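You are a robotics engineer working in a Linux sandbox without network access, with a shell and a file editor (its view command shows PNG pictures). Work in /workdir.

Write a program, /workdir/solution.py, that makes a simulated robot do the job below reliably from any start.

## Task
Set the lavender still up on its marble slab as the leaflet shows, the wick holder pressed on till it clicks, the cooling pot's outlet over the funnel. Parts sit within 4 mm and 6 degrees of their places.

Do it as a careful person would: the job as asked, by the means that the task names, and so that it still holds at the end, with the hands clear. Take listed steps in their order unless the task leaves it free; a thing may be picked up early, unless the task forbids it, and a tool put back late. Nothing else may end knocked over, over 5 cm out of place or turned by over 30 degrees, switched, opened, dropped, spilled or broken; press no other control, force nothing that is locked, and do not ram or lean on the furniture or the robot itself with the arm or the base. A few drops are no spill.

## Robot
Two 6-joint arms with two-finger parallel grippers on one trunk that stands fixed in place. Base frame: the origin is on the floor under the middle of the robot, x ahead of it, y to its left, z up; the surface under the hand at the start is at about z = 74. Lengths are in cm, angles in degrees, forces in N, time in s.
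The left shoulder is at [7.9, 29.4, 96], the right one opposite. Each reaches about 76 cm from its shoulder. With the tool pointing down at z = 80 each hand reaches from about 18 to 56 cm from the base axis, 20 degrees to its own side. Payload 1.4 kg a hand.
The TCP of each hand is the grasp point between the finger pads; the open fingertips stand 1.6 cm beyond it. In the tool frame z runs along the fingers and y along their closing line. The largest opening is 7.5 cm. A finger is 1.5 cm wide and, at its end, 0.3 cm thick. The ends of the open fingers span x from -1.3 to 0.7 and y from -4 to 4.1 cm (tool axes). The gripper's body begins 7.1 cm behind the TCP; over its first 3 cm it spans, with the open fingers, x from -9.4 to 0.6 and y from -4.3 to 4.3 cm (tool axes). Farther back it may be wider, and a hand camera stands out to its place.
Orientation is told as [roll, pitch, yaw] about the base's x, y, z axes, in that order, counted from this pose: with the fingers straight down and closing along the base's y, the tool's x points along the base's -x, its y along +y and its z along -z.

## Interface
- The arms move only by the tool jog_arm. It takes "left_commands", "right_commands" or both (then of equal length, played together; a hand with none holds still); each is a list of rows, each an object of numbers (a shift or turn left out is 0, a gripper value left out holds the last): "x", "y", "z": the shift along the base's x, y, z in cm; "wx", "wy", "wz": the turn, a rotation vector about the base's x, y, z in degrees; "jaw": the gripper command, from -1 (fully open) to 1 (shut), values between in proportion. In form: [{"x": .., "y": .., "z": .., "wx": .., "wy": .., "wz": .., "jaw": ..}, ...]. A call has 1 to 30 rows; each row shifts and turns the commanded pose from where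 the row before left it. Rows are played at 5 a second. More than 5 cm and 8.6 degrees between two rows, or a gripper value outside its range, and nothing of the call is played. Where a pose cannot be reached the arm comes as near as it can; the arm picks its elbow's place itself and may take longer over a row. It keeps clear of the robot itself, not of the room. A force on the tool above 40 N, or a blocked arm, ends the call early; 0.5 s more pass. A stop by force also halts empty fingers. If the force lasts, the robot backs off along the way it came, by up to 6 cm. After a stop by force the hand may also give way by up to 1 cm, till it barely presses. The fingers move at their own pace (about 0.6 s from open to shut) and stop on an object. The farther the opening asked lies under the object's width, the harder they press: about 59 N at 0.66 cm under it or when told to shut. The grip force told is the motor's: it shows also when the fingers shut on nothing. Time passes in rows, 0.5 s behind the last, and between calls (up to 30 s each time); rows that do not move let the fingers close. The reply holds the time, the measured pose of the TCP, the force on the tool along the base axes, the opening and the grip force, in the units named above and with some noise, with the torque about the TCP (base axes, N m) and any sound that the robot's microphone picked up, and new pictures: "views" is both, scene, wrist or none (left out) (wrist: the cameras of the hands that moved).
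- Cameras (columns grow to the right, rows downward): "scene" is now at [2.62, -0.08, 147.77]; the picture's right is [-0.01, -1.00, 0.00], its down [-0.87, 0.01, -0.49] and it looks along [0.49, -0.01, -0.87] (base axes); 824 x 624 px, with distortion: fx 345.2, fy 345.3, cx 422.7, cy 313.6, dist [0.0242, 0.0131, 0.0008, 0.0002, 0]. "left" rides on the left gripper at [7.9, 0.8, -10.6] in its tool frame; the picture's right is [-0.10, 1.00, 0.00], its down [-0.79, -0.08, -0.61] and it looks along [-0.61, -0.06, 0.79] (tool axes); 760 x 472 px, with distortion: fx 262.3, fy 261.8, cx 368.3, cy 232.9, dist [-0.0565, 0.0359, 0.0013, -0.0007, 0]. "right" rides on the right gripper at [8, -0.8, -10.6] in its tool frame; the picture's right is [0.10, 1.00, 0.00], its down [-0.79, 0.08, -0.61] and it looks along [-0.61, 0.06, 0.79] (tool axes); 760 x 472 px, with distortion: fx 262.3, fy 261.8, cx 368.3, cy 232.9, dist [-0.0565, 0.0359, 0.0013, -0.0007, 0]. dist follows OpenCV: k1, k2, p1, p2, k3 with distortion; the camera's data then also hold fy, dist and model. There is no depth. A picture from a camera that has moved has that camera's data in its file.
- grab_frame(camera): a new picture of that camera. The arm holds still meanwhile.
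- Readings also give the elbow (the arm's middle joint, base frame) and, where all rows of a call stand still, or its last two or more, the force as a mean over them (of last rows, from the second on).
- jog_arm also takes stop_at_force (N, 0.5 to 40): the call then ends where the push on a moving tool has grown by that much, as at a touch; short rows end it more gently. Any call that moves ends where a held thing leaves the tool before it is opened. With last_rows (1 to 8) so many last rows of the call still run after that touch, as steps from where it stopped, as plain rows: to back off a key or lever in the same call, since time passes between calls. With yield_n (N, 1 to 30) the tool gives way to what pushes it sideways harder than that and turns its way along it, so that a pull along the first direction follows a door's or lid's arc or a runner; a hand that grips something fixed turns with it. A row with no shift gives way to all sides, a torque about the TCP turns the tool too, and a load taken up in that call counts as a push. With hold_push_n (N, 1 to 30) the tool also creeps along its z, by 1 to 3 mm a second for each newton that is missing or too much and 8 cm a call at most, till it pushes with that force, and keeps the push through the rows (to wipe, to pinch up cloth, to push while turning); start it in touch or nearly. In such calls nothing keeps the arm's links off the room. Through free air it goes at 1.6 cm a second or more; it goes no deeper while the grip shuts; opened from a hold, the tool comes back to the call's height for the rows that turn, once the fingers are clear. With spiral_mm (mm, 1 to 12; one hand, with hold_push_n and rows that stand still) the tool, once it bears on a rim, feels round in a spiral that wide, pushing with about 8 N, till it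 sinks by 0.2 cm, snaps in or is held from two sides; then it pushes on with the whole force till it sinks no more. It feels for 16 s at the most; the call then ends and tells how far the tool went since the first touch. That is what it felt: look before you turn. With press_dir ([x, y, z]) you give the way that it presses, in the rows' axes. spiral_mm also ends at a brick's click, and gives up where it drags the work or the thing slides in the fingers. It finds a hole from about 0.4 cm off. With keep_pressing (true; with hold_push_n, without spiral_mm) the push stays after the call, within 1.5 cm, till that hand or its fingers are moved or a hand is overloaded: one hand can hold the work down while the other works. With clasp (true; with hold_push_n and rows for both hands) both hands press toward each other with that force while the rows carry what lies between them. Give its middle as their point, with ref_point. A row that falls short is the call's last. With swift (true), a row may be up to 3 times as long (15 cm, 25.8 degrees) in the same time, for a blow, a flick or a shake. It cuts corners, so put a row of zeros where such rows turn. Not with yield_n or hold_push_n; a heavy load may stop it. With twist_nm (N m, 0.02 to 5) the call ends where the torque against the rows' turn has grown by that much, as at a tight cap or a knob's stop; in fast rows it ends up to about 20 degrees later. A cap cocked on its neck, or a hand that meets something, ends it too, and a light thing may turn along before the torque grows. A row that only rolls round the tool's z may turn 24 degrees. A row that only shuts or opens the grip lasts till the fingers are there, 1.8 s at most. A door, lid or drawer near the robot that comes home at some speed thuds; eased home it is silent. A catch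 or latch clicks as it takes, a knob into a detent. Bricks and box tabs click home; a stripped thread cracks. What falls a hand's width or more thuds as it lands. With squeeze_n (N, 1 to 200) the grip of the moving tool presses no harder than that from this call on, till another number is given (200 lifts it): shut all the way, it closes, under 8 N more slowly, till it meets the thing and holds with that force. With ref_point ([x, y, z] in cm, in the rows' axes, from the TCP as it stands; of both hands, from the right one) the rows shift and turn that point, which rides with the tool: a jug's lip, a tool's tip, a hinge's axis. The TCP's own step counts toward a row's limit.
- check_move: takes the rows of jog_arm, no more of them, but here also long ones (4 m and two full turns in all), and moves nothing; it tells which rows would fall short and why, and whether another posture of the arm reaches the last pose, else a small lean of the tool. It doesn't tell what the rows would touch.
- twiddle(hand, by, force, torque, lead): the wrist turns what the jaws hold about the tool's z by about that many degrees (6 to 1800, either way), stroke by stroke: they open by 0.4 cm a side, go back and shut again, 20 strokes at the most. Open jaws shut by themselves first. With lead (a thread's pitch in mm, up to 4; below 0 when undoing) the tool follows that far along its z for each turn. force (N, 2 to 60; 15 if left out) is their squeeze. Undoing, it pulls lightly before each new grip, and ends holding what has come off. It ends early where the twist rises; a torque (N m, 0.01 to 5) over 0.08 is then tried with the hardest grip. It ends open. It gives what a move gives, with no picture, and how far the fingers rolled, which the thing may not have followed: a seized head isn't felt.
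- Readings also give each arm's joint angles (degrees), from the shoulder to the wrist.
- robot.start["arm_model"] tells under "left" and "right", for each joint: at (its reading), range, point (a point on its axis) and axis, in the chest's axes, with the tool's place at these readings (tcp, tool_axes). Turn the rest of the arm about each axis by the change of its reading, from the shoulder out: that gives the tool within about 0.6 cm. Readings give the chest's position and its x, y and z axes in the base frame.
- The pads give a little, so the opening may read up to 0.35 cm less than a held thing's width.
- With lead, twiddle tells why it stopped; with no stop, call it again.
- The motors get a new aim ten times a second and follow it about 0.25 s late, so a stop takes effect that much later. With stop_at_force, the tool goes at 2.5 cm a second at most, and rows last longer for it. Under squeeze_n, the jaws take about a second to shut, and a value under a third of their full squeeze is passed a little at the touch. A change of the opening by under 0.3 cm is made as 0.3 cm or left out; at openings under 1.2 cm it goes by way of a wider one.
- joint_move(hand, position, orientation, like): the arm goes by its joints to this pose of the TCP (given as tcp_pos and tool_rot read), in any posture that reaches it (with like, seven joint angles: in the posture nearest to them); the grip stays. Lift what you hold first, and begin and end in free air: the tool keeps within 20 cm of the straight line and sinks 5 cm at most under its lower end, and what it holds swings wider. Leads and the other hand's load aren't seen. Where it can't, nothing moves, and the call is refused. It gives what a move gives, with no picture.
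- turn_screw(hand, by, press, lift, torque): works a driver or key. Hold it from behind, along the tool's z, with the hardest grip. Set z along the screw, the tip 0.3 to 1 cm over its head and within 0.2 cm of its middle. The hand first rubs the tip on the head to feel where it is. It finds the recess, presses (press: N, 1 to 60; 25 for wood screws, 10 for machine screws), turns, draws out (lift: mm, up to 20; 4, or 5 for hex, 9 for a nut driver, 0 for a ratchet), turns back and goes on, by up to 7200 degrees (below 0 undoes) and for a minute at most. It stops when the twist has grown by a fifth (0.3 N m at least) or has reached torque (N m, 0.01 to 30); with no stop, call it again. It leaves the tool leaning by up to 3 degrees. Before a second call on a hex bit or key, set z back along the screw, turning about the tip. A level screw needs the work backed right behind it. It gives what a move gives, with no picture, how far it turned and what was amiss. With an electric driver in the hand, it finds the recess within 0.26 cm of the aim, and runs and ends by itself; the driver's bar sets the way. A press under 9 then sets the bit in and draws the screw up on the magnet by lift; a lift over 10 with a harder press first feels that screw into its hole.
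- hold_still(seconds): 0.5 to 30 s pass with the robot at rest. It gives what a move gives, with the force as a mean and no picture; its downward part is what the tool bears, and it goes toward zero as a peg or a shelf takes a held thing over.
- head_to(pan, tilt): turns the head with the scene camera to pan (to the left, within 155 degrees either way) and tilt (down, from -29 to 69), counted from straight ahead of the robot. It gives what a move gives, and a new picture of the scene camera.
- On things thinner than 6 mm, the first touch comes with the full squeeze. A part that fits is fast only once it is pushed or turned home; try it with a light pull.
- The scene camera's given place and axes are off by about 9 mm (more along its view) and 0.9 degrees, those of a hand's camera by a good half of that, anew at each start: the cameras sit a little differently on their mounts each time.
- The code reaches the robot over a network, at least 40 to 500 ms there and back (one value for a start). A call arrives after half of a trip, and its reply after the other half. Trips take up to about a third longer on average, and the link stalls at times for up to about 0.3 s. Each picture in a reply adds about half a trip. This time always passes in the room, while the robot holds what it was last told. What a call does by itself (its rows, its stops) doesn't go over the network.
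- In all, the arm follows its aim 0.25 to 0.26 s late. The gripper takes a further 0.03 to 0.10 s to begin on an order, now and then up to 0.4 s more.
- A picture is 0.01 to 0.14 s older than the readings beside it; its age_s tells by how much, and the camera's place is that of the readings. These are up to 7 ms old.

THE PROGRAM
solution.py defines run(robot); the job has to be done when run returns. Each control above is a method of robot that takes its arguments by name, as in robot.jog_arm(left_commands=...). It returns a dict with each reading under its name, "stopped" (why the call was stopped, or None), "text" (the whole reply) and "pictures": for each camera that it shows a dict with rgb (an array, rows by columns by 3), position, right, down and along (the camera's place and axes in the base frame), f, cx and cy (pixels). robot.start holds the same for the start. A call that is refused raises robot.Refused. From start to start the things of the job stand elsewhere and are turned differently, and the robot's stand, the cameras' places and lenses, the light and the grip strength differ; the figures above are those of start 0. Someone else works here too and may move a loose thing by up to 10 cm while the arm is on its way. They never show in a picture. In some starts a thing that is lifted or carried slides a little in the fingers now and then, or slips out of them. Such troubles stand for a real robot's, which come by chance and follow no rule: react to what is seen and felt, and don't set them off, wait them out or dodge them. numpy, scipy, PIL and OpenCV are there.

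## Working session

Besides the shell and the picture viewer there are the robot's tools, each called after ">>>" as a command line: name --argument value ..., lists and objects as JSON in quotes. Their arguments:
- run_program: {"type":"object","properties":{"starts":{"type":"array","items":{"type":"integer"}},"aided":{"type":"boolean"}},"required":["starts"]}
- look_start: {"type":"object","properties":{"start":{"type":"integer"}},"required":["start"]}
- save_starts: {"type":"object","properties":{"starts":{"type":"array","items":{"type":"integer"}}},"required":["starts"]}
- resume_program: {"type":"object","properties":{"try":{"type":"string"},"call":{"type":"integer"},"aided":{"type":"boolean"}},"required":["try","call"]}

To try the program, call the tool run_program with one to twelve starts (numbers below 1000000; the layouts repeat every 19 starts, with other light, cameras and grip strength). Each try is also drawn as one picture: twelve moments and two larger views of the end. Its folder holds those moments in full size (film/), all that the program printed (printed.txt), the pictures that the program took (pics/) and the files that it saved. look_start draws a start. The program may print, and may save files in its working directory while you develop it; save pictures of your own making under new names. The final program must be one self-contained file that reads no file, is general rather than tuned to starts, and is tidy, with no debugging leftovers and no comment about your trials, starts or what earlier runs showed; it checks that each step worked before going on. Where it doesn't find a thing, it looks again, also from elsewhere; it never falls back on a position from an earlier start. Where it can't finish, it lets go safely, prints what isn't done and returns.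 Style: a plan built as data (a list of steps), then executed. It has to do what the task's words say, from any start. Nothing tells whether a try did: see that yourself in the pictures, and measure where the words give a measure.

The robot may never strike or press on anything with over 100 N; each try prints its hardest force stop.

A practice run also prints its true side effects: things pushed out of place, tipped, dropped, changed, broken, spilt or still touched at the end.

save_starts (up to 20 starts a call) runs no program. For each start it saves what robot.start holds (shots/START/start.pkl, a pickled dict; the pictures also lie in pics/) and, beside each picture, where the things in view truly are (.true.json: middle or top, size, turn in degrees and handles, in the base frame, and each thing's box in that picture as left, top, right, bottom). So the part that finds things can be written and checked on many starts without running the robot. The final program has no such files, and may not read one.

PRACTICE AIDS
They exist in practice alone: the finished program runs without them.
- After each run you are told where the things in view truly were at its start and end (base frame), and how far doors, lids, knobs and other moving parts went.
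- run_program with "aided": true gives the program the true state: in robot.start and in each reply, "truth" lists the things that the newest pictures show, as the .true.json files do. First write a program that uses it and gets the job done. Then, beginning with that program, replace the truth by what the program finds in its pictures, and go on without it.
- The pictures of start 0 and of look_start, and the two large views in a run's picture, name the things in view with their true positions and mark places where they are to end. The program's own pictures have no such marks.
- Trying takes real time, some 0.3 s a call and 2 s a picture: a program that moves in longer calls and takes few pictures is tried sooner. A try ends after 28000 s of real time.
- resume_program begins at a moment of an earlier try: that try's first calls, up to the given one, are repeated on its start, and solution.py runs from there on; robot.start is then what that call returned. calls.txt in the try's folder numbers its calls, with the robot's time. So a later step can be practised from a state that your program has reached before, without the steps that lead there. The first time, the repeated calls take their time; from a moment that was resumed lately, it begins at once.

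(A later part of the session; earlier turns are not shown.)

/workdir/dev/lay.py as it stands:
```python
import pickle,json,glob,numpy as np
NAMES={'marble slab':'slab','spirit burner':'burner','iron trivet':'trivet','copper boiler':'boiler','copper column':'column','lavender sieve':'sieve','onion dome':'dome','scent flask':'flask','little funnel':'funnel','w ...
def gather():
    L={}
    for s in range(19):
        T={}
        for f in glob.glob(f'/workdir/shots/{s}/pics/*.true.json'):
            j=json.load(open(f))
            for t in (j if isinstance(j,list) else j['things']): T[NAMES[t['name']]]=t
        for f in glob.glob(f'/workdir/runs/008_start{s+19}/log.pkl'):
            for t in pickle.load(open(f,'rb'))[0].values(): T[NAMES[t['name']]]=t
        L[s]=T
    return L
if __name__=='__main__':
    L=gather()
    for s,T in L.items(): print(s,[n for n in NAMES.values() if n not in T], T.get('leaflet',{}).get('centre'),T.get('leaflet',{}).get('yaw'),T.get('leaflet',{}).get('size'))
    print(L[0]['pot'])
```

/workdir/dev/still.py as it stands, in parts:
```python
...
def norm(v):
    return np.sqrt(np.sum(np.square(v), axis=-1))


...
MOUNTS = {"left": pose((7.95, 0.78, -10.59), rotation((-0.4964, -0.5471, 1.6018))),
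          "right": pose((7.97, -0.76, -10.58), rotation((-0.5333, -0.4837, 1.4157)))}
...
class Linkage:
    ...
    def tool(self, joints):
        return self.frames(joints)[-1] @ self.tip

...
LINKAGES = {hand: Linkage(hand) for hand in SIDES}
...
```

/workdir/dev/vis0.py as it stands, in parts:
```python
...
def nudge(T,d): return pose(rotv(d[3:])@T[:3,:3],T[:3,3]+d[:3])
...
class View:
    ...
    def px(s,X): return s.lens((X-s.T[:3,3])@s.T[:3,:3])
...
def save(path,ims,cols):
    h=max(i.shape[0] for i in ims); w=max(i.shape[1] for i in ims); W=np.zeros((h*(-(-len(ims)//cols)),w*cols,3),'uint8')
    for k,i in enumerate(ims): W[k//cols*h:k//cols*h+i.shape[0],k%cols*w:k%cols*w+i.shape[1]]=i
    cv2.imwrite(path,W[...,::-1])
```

>>> run_program --starts '[0,3,19,20]' --aided true

```text
start 0: the program ran to its end; ended at 162 s after 46 calls; force stops 0; side effects: none; picture: runs/009_start0/film.png
truly, at the start (base frame, cm): marble slab middle [42.3, -1.5, 75.0], turned -89.0 degrees; spirit burner middle [42.2, 45.5, 75.6], turned 84.0 degrees; iron trivet middle [46.1, 26.9, 76.9], turned 87.0 degrees; copper boiler middle [30.5, 38.3, 77.7], turned 32.0 degrees; copper column middle [34.1, 22.7, 76.8], turned 107.0 degrees; lavender sieve middle [56.4, 23.6, 77.0], turned 87.0 degrees; onion dome middle [57.9, 7.6, 77.3], turned 147.0 degrees; scent flask middle [33.2, -25.2, 76.5], turned -1.0 degrees; little funnel middle [30.2, -19.0, 75.4], turned 141.0 degrees; walnut pedestal middle [53.9, -3.6, 77.5], turned 4.0 degrees; cooling pot middle [44.4, -38.0, 77.7], turned 66.0 degrees; cooling coil middle [33.5, -42.2, 79.2], turned -99.0 degrees; swan neck pipe middle [58.8, -37.1, 79.4], turned -89.0 degrees; still thermometer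 middle [60.8, -22.9, 75.1], turned 95.0 degrees; wick holder middle [32.1, 12.2, 74.9], turned -21.0 degrees; pipe holder middle [56.3, -37.2, 77.2], turned -89.0 degrees
truly, at the end (base frame, cm): marble slab middle [42.3, -1.5, 75.0], turned -89.0 degrees; spirit burner middle [42.2, 45.5, 75.6], turned 84.0 degrees; iron trivet middle [46.1, 26.9, 76.9], turned 87.0 degrees; copper boiler middle [30.5, 38.3, 77.7], turned 32.0 degrees; copper column middle [34.1, 22.7, 76.8], turned 107.0 degrees; lavender sieve middle [56.4, 23.6, 77.0], turned 87.0 degrees; onion dome middle [57.9, 7.6, 77.3], turned 147.0 degrees; scent flask middle [33.2, -25.2, 76.5], turned -1.0 degrees; little funnel middle [30.2, -19.0, 75.4], turned 141.0 degrees; walnut pedestal middle [53.9, -3.6, 77.5], turned 4.0 degrees; cooling pot middle [44.4, -38.0, 77.7], turned 66.0 degrees; cooling coil middle [33.5, -42.2, 79.2], turned -99.0 degrees; swan neck pipe middle [58.8, -37.1, 79.4], turned -89.0 degrees; still thermometer middle [60.8, -22.9, 75.1], turned 95.0 degrees; wick holder middle [32.1, 12.2, 74.9], turned -21.0 degrees; pipe holder middle [56.3, -37.2, 77.2], turned -89.0 degrees

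start 3: the program ran to its end; ended at 118 s after 32 calls; force stops 0; side effects: none; picture: runs/009_start3/film.png
truly, at the start (base frame, cm): marble slab middle [47.2, 3.2, 75.0], turned 5.0 degrees; spirit burner middle [62.1, 17.9, 75.6], turned 169.0 degrees; iron trivet middle [37.4, 17.8, 76.9], turned 90.0 degrees; copper boiler middle [51.7, 19.3, 77.7], turned -109.0 degrees; copper column middle [35.8, 30.6, 76.8], turned 55.0 degrees; lavender sieve middle [46.2, 47.9, 77.0], turned -63.0 degrees; onion dome middle [63.0, 31.7, 77.3], turned -84.0 degrees; scent flask middle [54.6, -17.0, 76.5], turned -62.0 degrees; little funnel middle [48.7, -52.3, 75.4], turned -66.0 degrees; walnut pedestal middle [37.8, -25.3, 77.5], turned -84.0 degrees; cooling pot middle [49.2, -32.7, 77.7], turned -94.0 degrees; cooling coil middle [38.7, -40.5, 79.2], turned -3.0 degrees; swan neck pipe middle [66.7, -40.7, 79.4], turned -104.0 degrees; still thermometer middle [60.4, -24.2, 75.1], turned -75.0 degrees; wick holder middle [47.7, 33.7, 74.9], turned -63.0 degrees
truly, at the end (base frame, cm): marble slab middle [47.2, 3.2, 75.0], turned 5.0 degrees; spirit burner middle [62.1, 17.9, 75.6], turned 169.0 degrees; iron trivet middle [37.4, 17.8, 76.9], turned 90.0 degrees; copper boiler middle [51.7, 19.3, 77.7], turned -109.0 degrees; copper column middle [35.8, 30.6, 76.8], turned 55.0 degrees; lavender sieve middle [46.2, 47.9, 77.0], turned -63.0 degrees; onion dome middle [63.0, 31.7, 77.3], turned -84.0 degrees; scent flask middle [54.6, -17.0, 76.5], turned -62.0 degrees; little funnel middle [48.7, -52.3, 75.4], turned -66.0 degrees; walnut pedestal middle [37.8, -25.3, 77.5], turned -84.0 degrees; cooling pot middle [49.2,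 -32.7, 77.7], turned -94.0 degrees; cooling coil middle [38.7, -40.5, 79.2], turned -3.0 degrees; swan neck pipe middle [66.7, -40.7, 79.4], turned -104.0 degrees; still thermometer middle [60.4, -24.2, 75.1], turned -75.0 degrees; wick holder middle [47.7, 33.7, 74.9], turned -63.0 degrees

start 19: the program ran to its end; ended at 240 s after 149 calls; force stops 0; side effects: none; picture: runs/009_start19/film.png
truly, at the start (base frame, cm): marble slab middle [42.3, -1.5, 75.0], turned -89.0 degrees; spirit burner middle [42.2, 45.5, 75.6], turned 84.0 degrees; iron trivet middle [46.1, 26.9, 76.9], turned 87.0 degrees; copper boiler middle [30.5, 38.3, 77.7], turned 32.0 degrees; copper column middle [34.1, 22.7, 76.8], turned 107.0 degrees; lavender sieve middle [56.4, 23.6, 77.0], turned 87.0 degrees; onion dome middle [57.9, 7.6, 77.3], turned 147.0 degrees; scent flask middle [33.2, -25.2, 76.5], turned -1.0 degrees; little funnel middle [30.2, -19.0, 75.4], turned 141.0 degrees; walnut pedestal middle [53.9, -3.6, 77.5], turned 4.0 degrees; cooling pot middle [44.4, -38.0, 77.7], turned 66.0 degrees; cooling coil middle [33.5, -42.2, 79.2], turned -99.0 degrees; swan neck pipe middle [58.8, -37.1, 79.4], turned -89.0 degrees; still thermometer middle [60.8, -22.9, 75.1], turned 95.0 degrees; wick holder middle [32.1, 12.2, 74.9], turned -21.0 degrees; pipe holder middle [56.3, -37.2, 77.2], turned -89.0 degrees
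truly, at the end (base frame, cm): marble slab middle [42.3, -1.5, 75.0], turned -89.0 degrees; spirit burner middle [42.2, 45.5, 75.6], turned 84.0 degrees; iron trivet middle [46.1, 26.9, 76.9], turned 87.0 degrees; copper boiler middle [30.5, 38.3, 77.7], turned 32.0 degrees; copper column middle [34.1, 22.7, 76.8], turned 107.0 degrees; lavender sieve middle [56.4, 23.6, 77.0], turned 87.0 degrees; onion dome middle [57.9, 7.6, 77.3], turned 147.0 degrees; scent flask middle [33.2, -25.2, 76.5], turned -1.0 degrees; little funnel middle [30.2, -19.0, 75.4], turned 141.0 degrees; walnut pedestal middle [53.9, -3.6, 77.5], turned 4.0 degrees; cooling pot middle [44.4, -38.0, 77.7], turned 66.0 degrees; cooling coil middle [33.5, -42.2, 79.2], turned -99.0 degrees; swan neck pipe middle [58.8, -37.1, 79.4], turned -89.0 degrees; still thermometer middle [60.8, -22.9, 75.1], turned 95.0 degrees; wick holder middle [32.1, 12.2, 74.9], turned -21.0 degrees; pipe holder middle [56.3, -37.2, 77.2], turned -89.0 degrees

start 20: the program ran to its end; ended at 242 s after 149 calls; force stops 0; side effects: none; picture: runs/009_start20/film.png
truly, at the start (base frame, cm): marble slab middle [43.8, -0.4, 75.0], turned -162.0 degrees; spirit burner middle [53.5, 33.5, 75.6], turned 15.0 degrees; iron trivet middle [33.1, 21.4, 76.9], turned 118.0 degrees; copper boiler middle [47.2, 22.1, 77.7], turned -84.0 degrees; copper column middle [45.0, 47.6, 76.8], turned 82.0 degrees; lavender sieve middle [44.0, 37.1, 77.0], turned -63.0 degrees; onion dome middle [66.6, 27.6, 77.3], turned 28.0 degrees; scent flask middle [44.5, -19.9, 76.5], turned -41.0 degrees; little funnel middle [55.4, -15.8, 75.4], turned -117.0 degrees; walnut pedestal middle [44.9,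 -35.1, 77.5], turned 31.0 degrees; cooling pot middle [32.3, -41.9, 77.7], turned 27.0 degrees; cooling coil middle [33.3, -20.9, 79.2], turned -58.0 degrees; swan neck pipe middle [60.8, -40.4, 79.4], turned -103.0 degrees; still thermometer middle [58.6, -22.8, 75.1], turned -125.0 degrees; wick holder middle [27.7, 39.4, 74.9], turned 93.0 degrees; pipe holder middle [58.3, -39.8, 77.2], turned -103.0 degrees
truly, at the end (base frame, cm): marble slab middle [43.8, -0.4, 75.0], turned -162.0 degrees; spirit burner middle [53.5, 33.5, 75.6], turned 15.0 degrees; iron trivet middle [33.1, 21.4, 76.9], turned 118.0 degrees; copper boiler middle [47.2, 22.1, 77.7], turned -84.0 degrees; copper column middle [45.0, 47.6, 76.8], turned 82.0 degrees; lavender sieve middle [44.0, 37.1, 77.0], turned -63.0 degrees; onion dome middle [66.6, 27.6, 77.3], turned 28.0 degrees; scent flask middle [44.5, -19.9, 76.5], turned -41.0 degrees; little funnel middle [55.4, -15.8, 75.4], turned -117.0 degrees; walnut pedestal middle [44.9, -35.1, 77.5], turned 31.0 degrees; cooling pot middle [32.3, -41.9, 77.7], turned 27.0 degrees; cooling coil middle [33.3, -20.9, 79.2], turned -58.0 degrees; swan neck pipe middle [60.8, -40.4, 79.4], turned -103.0 degrees; still thermometer middle [58.6, -22.8, 75.1], turned -125.0 degrees; wick holder middle [27.7, 39.4, 74.9], turned 93.0 degrees; leaflet middle [77.8, -2.7, 87.3], turned -101.0 degrees
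```

```bash
cd /workdir/dev; export OMP_NUM_THREADS=1 OPENBLAS_NUM_THREADS=1; cat > t.py <<'E'
from still import *
import pickle
np.set_printoptions(precision=2,suppress=True,linewidth=170)
E=[]
for s in (0,3,19,20):
    T,out=pickle.load(open(f'../runs/009_start{s}/log.pkl','rb')); print(s,out[-1][5:7], [e[8] for e in out if s<4 and len(e)>8 and e[8]])
    if s<4:
        d=np.array([e[4]-e[2] for e in out[2:]]); print('far err',d.mean(0),d.std(0))
    else: E+=[(e,p) for p,e in zip(out,out[1:]) if e[0]!='park']
for tag in ('far','down','fine','wait','jm'):
  for var in ((0,1) if tag in('down','fine') else (None,)):
    X=[(e,p) for e,p in E if e[0]==tag and (var is None or e[8]==var)]
    err=np.array([e[4]-(p[4] if tag=='wait' else e[2]) for e,p in X]); push=np.array([e[7] for e,p in X]); want=np.array([e[2]-p[4] for e,p in X])
    L=LINKAGES[X[0][0][1]]
    pe=np.array([LINKAGES[e[1]].tool(e[4])[:3,3]-LINKAGES[e[1]].tool(p[4] if tag=='wait' else e[2])[:3,3] for e,p in X])
    print(tag,var,len(X),'pos',pe.mean(0),pe.std(0))
    for sg in (1,-1):
        m=push*sg>.99; print('   ',sg,np.array([err[m[:,j],j].mean() for j in range(6)]),np.array([err[m[:,j],j].std() for j in range(6)]),m.sum(0))
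for e,p in E[:26]: print(e[0],e[2]-p[4],e[4]-e[2],e[7])
E
python t.py 2>/dev/null
```

```text
0 (161.7, 503.86565923690796) []
far err [ 0.02 -0.01  0.01 -0.04  0.    0.08] [0.27 0.41 0.44 0.45 0.28 0.43]
3 (118.1, 360.72734451293945) []
far err [-0.   -0.12  0.1  -0.05  0.05  0.  ] [0.24 0.39 0.45 0.52 0.21 0.29]
19 (239.9, 635.1595730781555) []
20 (242.1, 642.856773853302) []
far None 28 pos [-0.   -0.01  0.15] [0.11 0.15 0.22]
    1 [ 0.26  0.01 -0.08 -0.05  0.29  0.33] [0.13 0.33 0.23 0.35 0.18 0.17] [16 12 13 17 17 14]
    -1 [-0.18 -0.22 -0.23  0.29 -0.21 -0.28] [0.08 0.35 0.37 0.23 0.17 0.16] [11 16 15 11 11 14]
down 0 70 pos [-0.07 -0.04 -0.17] [0.1  0.12 0.22]
    1 [ 0.19  0.2  -0.03   nan  0.25  0.25] [0.09 0.2  0.24  nan 0.19 0.15] [13 31 70  0 21 25]
    -1 [-0.18  0.28   nan  0.26 -0.2  -0.31] [0.08 0.38  nan 0.27 0.12 0.14] [20 22  0 70 22 25]
down 1 70 pos [-0.04 -0.02 -0.09] [0.09 0.12 0.13]
    1 [ 0.2   0.23 -0.04   nan  0.28  0.32] [0.04 0.17 0.22  nan 0.14 0.15] [10 41 70  0 18 26]
    -1 [-0.14 -0.09   nan  0.17 -0.26 -0.31] [0.07 0.21  nan 0.28 0.11 0.14] [18 13  0 70 21 31]
fine 0 42 pos [0.03 0.01 0.04] [0.14 0.19 0.24]
    1 [0.23 0.15 0.06 0.08 0.22 0.27] [0.11 0.32 0.27 0.22 0.13 0.12] [20 21 22 25 18 26]
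    -1 [-0.18  0.04 -0.51  0.15 -0.2  -0.24] [0.13 0.28 0.35 0.22 0.15 0.14] [21 21 18 17 23 15]
fine 1 42 pos [ 0.04 -0.02  0.04] [0.14 0.12 0.21]
    1 [0.18 0.29 0.02 0.12 0.25 0.28] [0.09 0.25 0.2  0.22 0.16 0.11] [20 21 17 19 20 19]
    -1 [-0.18 -0.14 -0.35  0.04 -0.26 -0.29] [0.13 0.32 0.26 0.25 0.17 0.15] [21 19 21 20 20 21]
wait None 36 pos [-0.    0.    0.01] [0.03 0.03 0.03]
    1 [0.02 0.02 0.04 0.04 0.03 0.03] [0.03 0.05 0.05 0.09 0.06 0.06] [19 19 15 22 14 21]
    -1 [-0.03 -0.03 -0.07 -0.01 -0.06 -0.04] [0.04 0.06 0.06 0.07 0.07 0.06] [16 16 19 14 21 15]
jm None 6 pos [0.46 0.05 0.54] [0.04 0.04 0.14]
    1 [-0.41 -0.5  -0.51 -0.53 -0.64 -0.54] [0.05 0.01 0.08 0.11 0.   0.08] [3 3 4 5 1 3]
    -1 [-0.15 -0.39 -0.36 -0.43 -0.31 -0.35] [0.1  0.07 0.11 0.   0.03 0.07] [3 3 2 1 5 3]
far [ 39.93   7.66  -5.76 -18.96   0.87   6.08] [ 0.13  0.14 -0.41  0.18  0.36  0.51] [ 1.  1. -1. -1.  1.  1.]
wait [-0.13 -0.14  0.41 -0.18 -0.36 -0.51] [ 0.15  0.08 -0.35  0.07  0.38  0.53] [ 1.  1. -1. -1.  1.  1.]
down [-0.15  0.02  6.59 -6.41 -0.38 -0.53] [-0.01  0.22 -0.11  0.26 -0.34 -0.38] [-0.55  1.    1.   -1.   -1.   -1.  ]
down [ 0.01 -0.08  1.54 -1.82  0.34  0.38] [-0.08  0.11 -0.16  0.25  0.3   0.02] [-0.44  0.16  1.   -1.    1.    1.  ]
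down [ 0.08  0.01  1.15 -1.36 -0.3  -0.02] [ 0.26  0.05 -0.01  0.14 -0.11  0.35] [ 0.39  0.25  1.   -1.   -1.    0.77]
down [-0.26  0.06  0.79 -1.02  0.11 -0.35] [-0.07 -0.02 -0.12  0.22  0.02 -0.25] [-1.    0.85  1.   -1.    0.05 -1.  ]
down [ 0.07  0.14  0.88 -1.1  -0.02  0.25] [-0.07 -0.03  0.08  0.03 -0.1   0.03] [-0.34  1.    1.   -1.   -0.13  1.  ]
fine [-0.29  0.56  0.57  0.35 -0.33  0.43] [-0.27 -0.02  0.03  0.08 -0.18  0.21] [-1.  1.  1.  1. -1.  1.]
fine [ 0.35  0.44  0.56  0.17  0.19 -0.49] [ 0.16  0.11 -0.17  0.31  0.15 -0.15] [ 1.   1.   1.   1.   0.9 -1. ]
fine [-0.36 -0.58  0.32  0.44  0.39  0.2 ] [-0.21 -0.06 -0.09  0.41  0.36  0.13] [-1. -1.  1.  1.  1.  1.]
wait [ 0.21  0.06  0.09 -0.41 -0.36 -0.13] [-0.21 -0.21  0.03  0.37  0.51  0.32] [-1. -1.  1.  1.  1.  1.]
jm [0.5 0.5 0.5 0.5 0.5 0.5] [-0.23 -0.43 -0.38 -0.59 -0.64 -0.62] [-1. -1.  1.  1.  1.  1.]
far [  5.1  -20.91   6.73   5.59 -13.33 -30.41] [ 0.36 -0.27  0.08  0.01 -0.15 -0.06] [ 1. -1.  1.  1. -1. -1.]
down [-0.36  0.21  6.35 -6.36  0.15  0.06] [-0.16  0.28 -0.07  0.07  0.04 -0.26] [-1.    1.    1.   -1.    0.46 -0.43]
down [ 0.16 -0.19  1.58 -1.67 -0.04  0.26] [ 0.18  0.   -0.4   0.15 -0.04  0.42] [ 0.6  -0.9   1.   -1.    0.09  1.  ]
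down [-0.18  0.09  1.46 -1.29  0.04 -0.42] [-0.15 -0.07  0.19  0.04  0.06 -0.5 ] [-1.   -0.03  1.   -1.    0.47 -1.  ]
down [ 0.15  0.16  0.64 -0.96 -0.06  0.5 ] [ 0.19  0.54 -0.15  0.08 -0.1   0.56] [ 0.5   1.    1.   -1.   -0.13  1.  ]
down [-0.19 -0.44  0.97 -1.    0.1  -0.56] [-0.25 -0.37  0.04  0.12  0.1  -0.43] [-1.   -1.    1.   -1.    0.91 -1.  ]
fine [-0.21  0.52 -0.37  0.4  -0.38 -0.17] [-0.33  0.54 -0.33  0.29 -0.51 -0.64] [-1.  1. -1.  1. -1. -1.]
fine [ 0.52  0.21 -0.47 -0.35  0.38 -0.38] [ 0.22  0.48 -0.37  0.05  0.45 -0.31] [ 1.  1. -1. -1.  1. -1.]
fine [-0.2  -0.18  0.17 -0.42 -0.58  0.39] [-0.2   0.06 -0.23 -0.08 -0.29  0.31] [-0.96 -0.79  0.7  -1.   -1.    1.  ]
wait [ 0.2  -0.06  0.23  0.08  0.29 -0.31] [-0.2   0.06 -0.23 -0.08 -0.29  0.31] [-0.96 -0.79  0.7  -1.   -1.    1.  ]
far [ 23.49  10.61 -22.08  27.44  11.95  21.45] [ 0.21 -0.   -0.22  0.18  0.24  0.36] [ 1.  1. -1.  1.  1.  1.]
down [-0.21 -0.15  6.75 -6.56 -0.24 -0.36] [-0.14  0.02 -0.27  0.18 -0.35 -0.39] [-1.   -0.49  1.   -1.   -1.   -1.  ]
down [ 0.14  0.05  1.78 -1.76  0.35  0.39] [ 0.1  -0.06 -0.05 -0.15  0.39  0.16] [ 0.43  0.03  1.   -1.    1.    1.  ]
down [-0.1   0.13  1.1  -0.98 -0.39 -0.16] [-0.09  0.13  0.25 -0.29 -0.07  0.16] [-0.57  1.    1.   -1.   -1.   -0.57]
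```

```bash
cd /workdir/dev; export OMP_NUM_THREADS=1 OPENBLAS_NUM_THREADS=1; cat > mk9.py <<'E'
from vis0 import *
import still as S
from lay import NAMES
CAL={(0,'left'):[-0.41,-0.21,0.53,0.92,0.74,2.02,-0.05,0.26,0.21,-0.1,-0.22,-0.15],(0,'right'):[-1.09,1.17,-1.01,1.98,0.07,0.15,-0.55,-0.11,0.5,-0.42,0.3,0.05],(3,'left'):[-1.26,1.9,-2.89,4.4,-0.98,-3.49,0.34,0.94,-0.35,0.11,-0.08,-0.07],(3,'right'):[0.38,-1.7,2.18,-1.71,0.46,0.81,0.87,-0.31,0.16,0.05,-0.31,0.14]}
out=[]
for s in (0,3):
    T,log=pickle.load(open(f'../runs/009_start{s}/log.pkl','rb'))
    for e in log:
        if len(e)>7 and e[7] is not None:
            x=np.array(CAL[s,e[1]]); Tc=S.LINKAGES[e[1]].tool(e[4]+x[:6])@nudge(S.MOUNTS[e[1]],x[6:]/[1,1,1,57,57,57])
            out.append((s,e[1],e[7],Tc,T,e[0]))
pickle.dump(out,open('v9.pkl','wb'))
E
python mk9.py; cat > t.py <<'E'
from vis0 import *
from lay import NAMES
import sys
INV={v:k for k,v in NAMES.items()}
V=pickle.load(open('v9.pkl','rb'))
def level(v,c,half,n=360):
    # virtual camera looking straight at the part, upright
    C=v.T[:3,3]; z=(c-C)/np.linalg.norm(c-C); x=np.cross(z,[0,0,1]); x/=np.linalg.norm(x); y=np.cross(z,x)
    g=np.linspace(-half,half,n); P=c+g[None,:,None]*x+g[:,None,None]*y
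    im=cv2.remap(v.rgb,*v.px(P).astype(np.float32).transpose(2,0,1),cv2.INTER_CUBIC)
    return (255*np.clip(im/max(np.percentile(im,98),100),0,1)**.7).astype('uint8')
ims=[]
for n in sys.argv[1:]:
    E=sorted([e for e in V if e[5]==n],key=lambda e:(e[3][2,3]-e[4][INV[n]]['centre'][2])/np.linalg.norm(e[3][:3,3]-e[4][INV[n]]['centre']))
    for s,h,pic,Tc,T,tag in E:
        v=View(pic); v.T=Tc; t=T[INV[n]]; ims.append(level(v,np.array(t['centre']),max(t['size'])*.65+.4))
save('../pics/a.png',ims,5)
E
python t.py burner 'wick holder' trivet boiler column
```

```text
(no output)
```

View /workdir/pics/a.png

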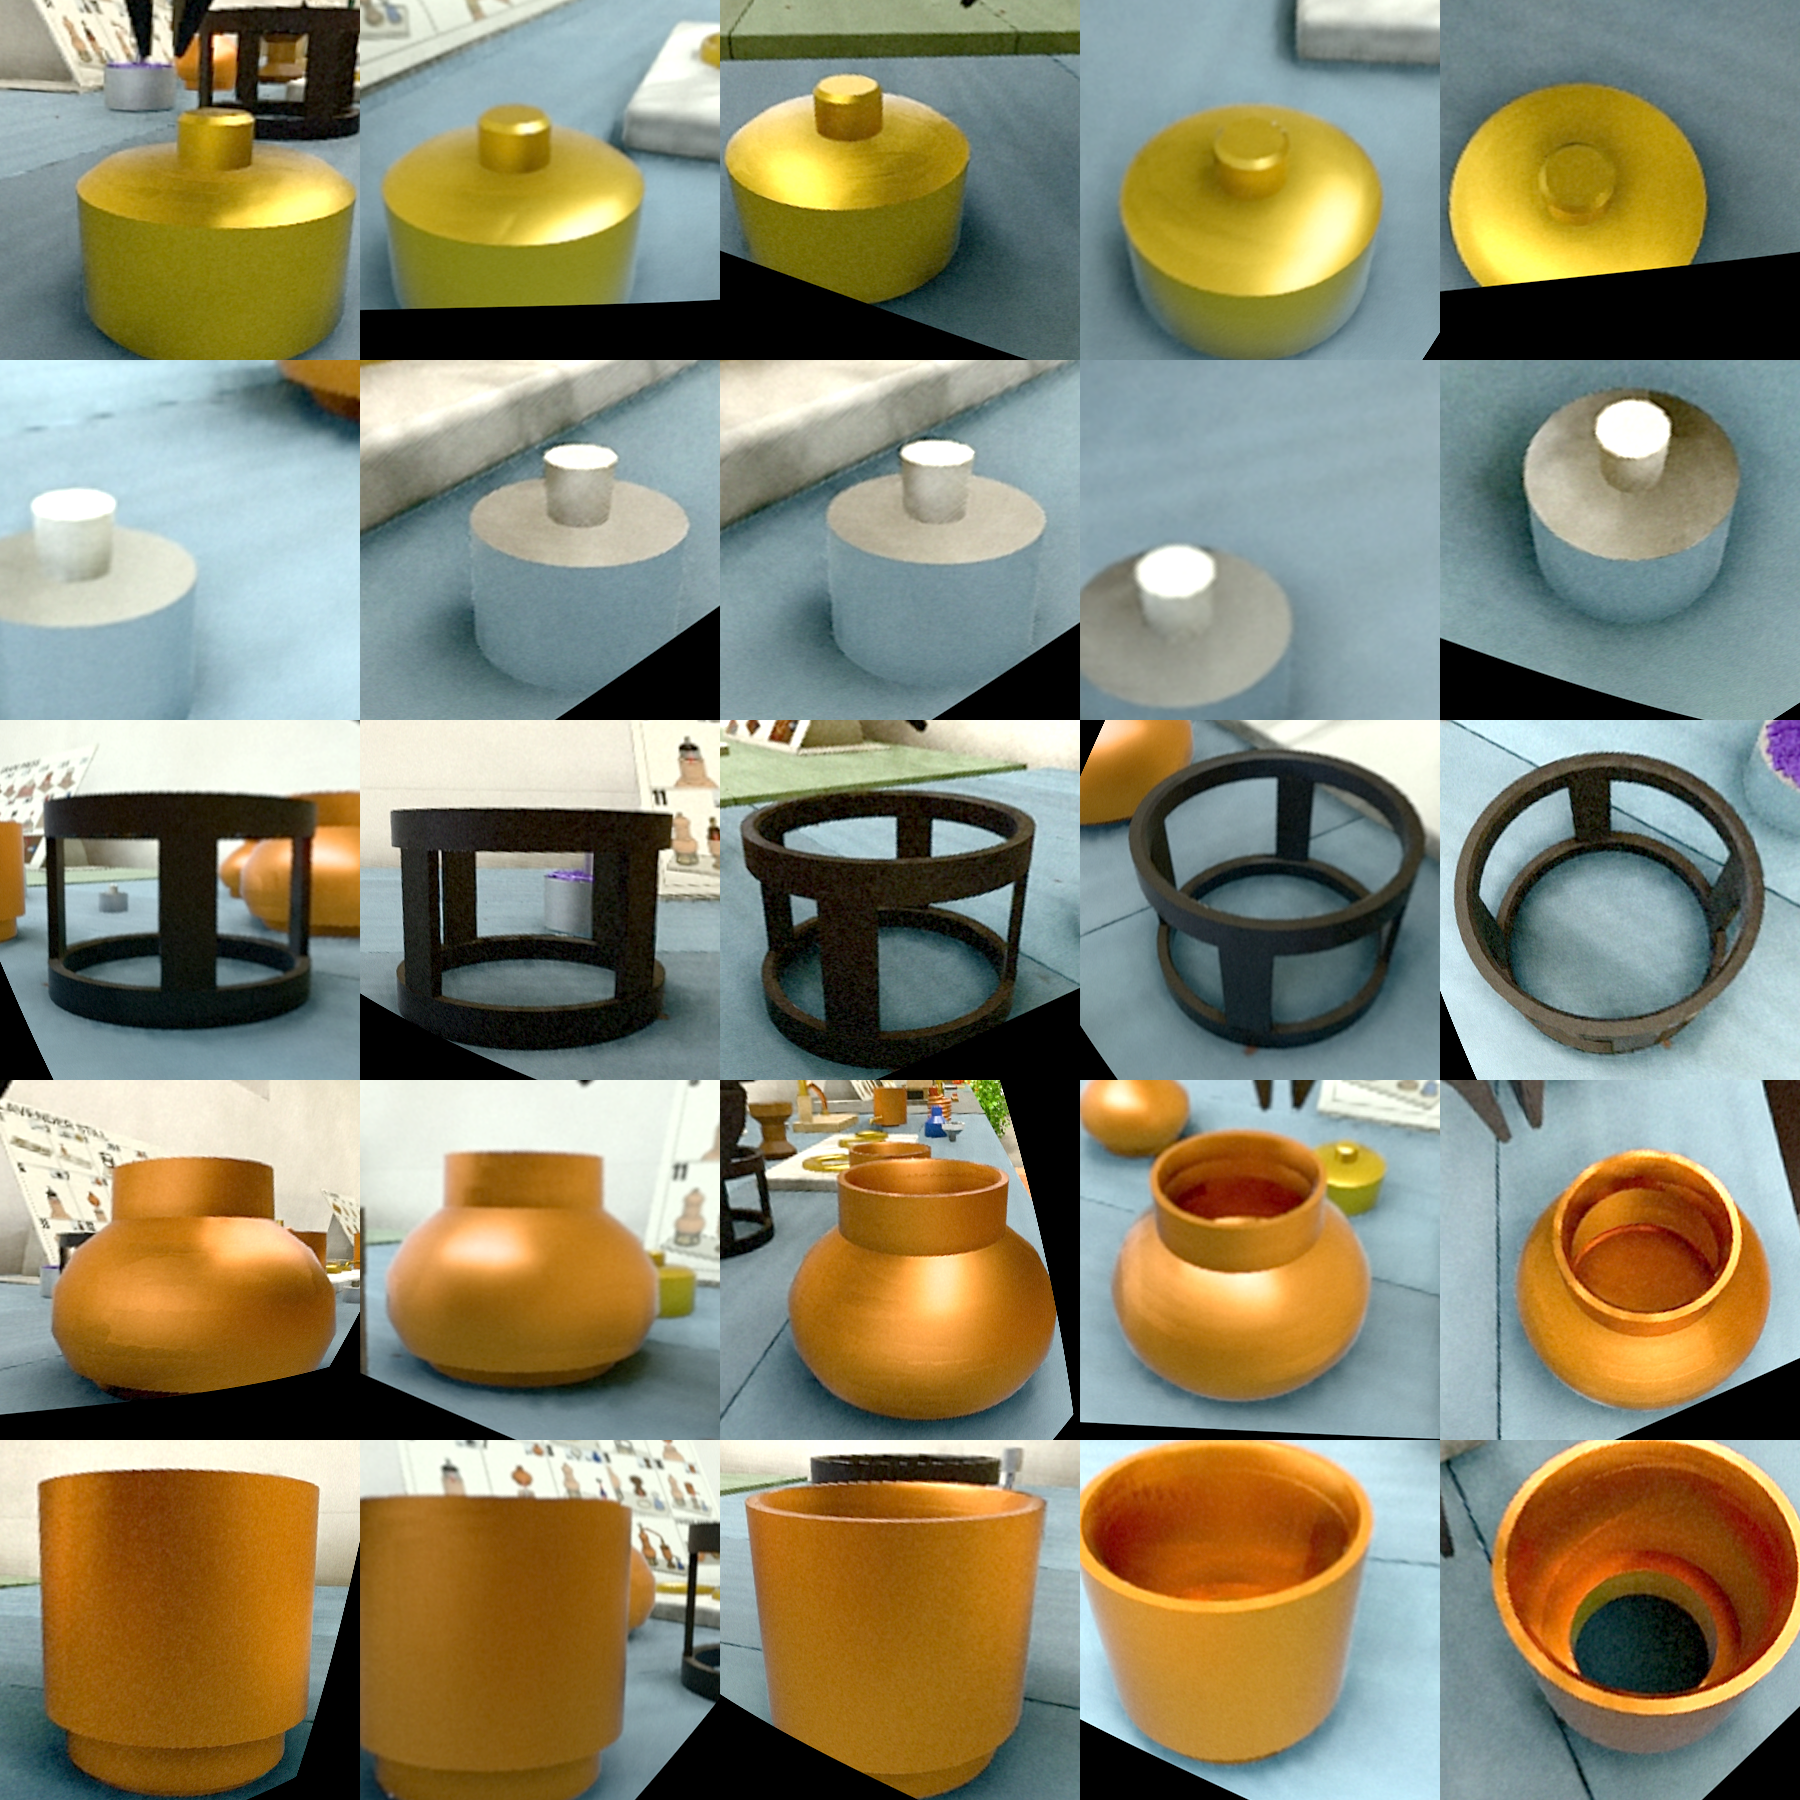

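```bash
cd /workdir/dev; export OMP_NUM_THREADS=1 OPENBLAS_NUM_THREADS=1; python t.py sieve dome flask funnel pedestal; cp ../pics/a.png ../pics/b.png; python t.py pot coil thermometer pipe; cp t.py side.py
```

```text
(no output)
```

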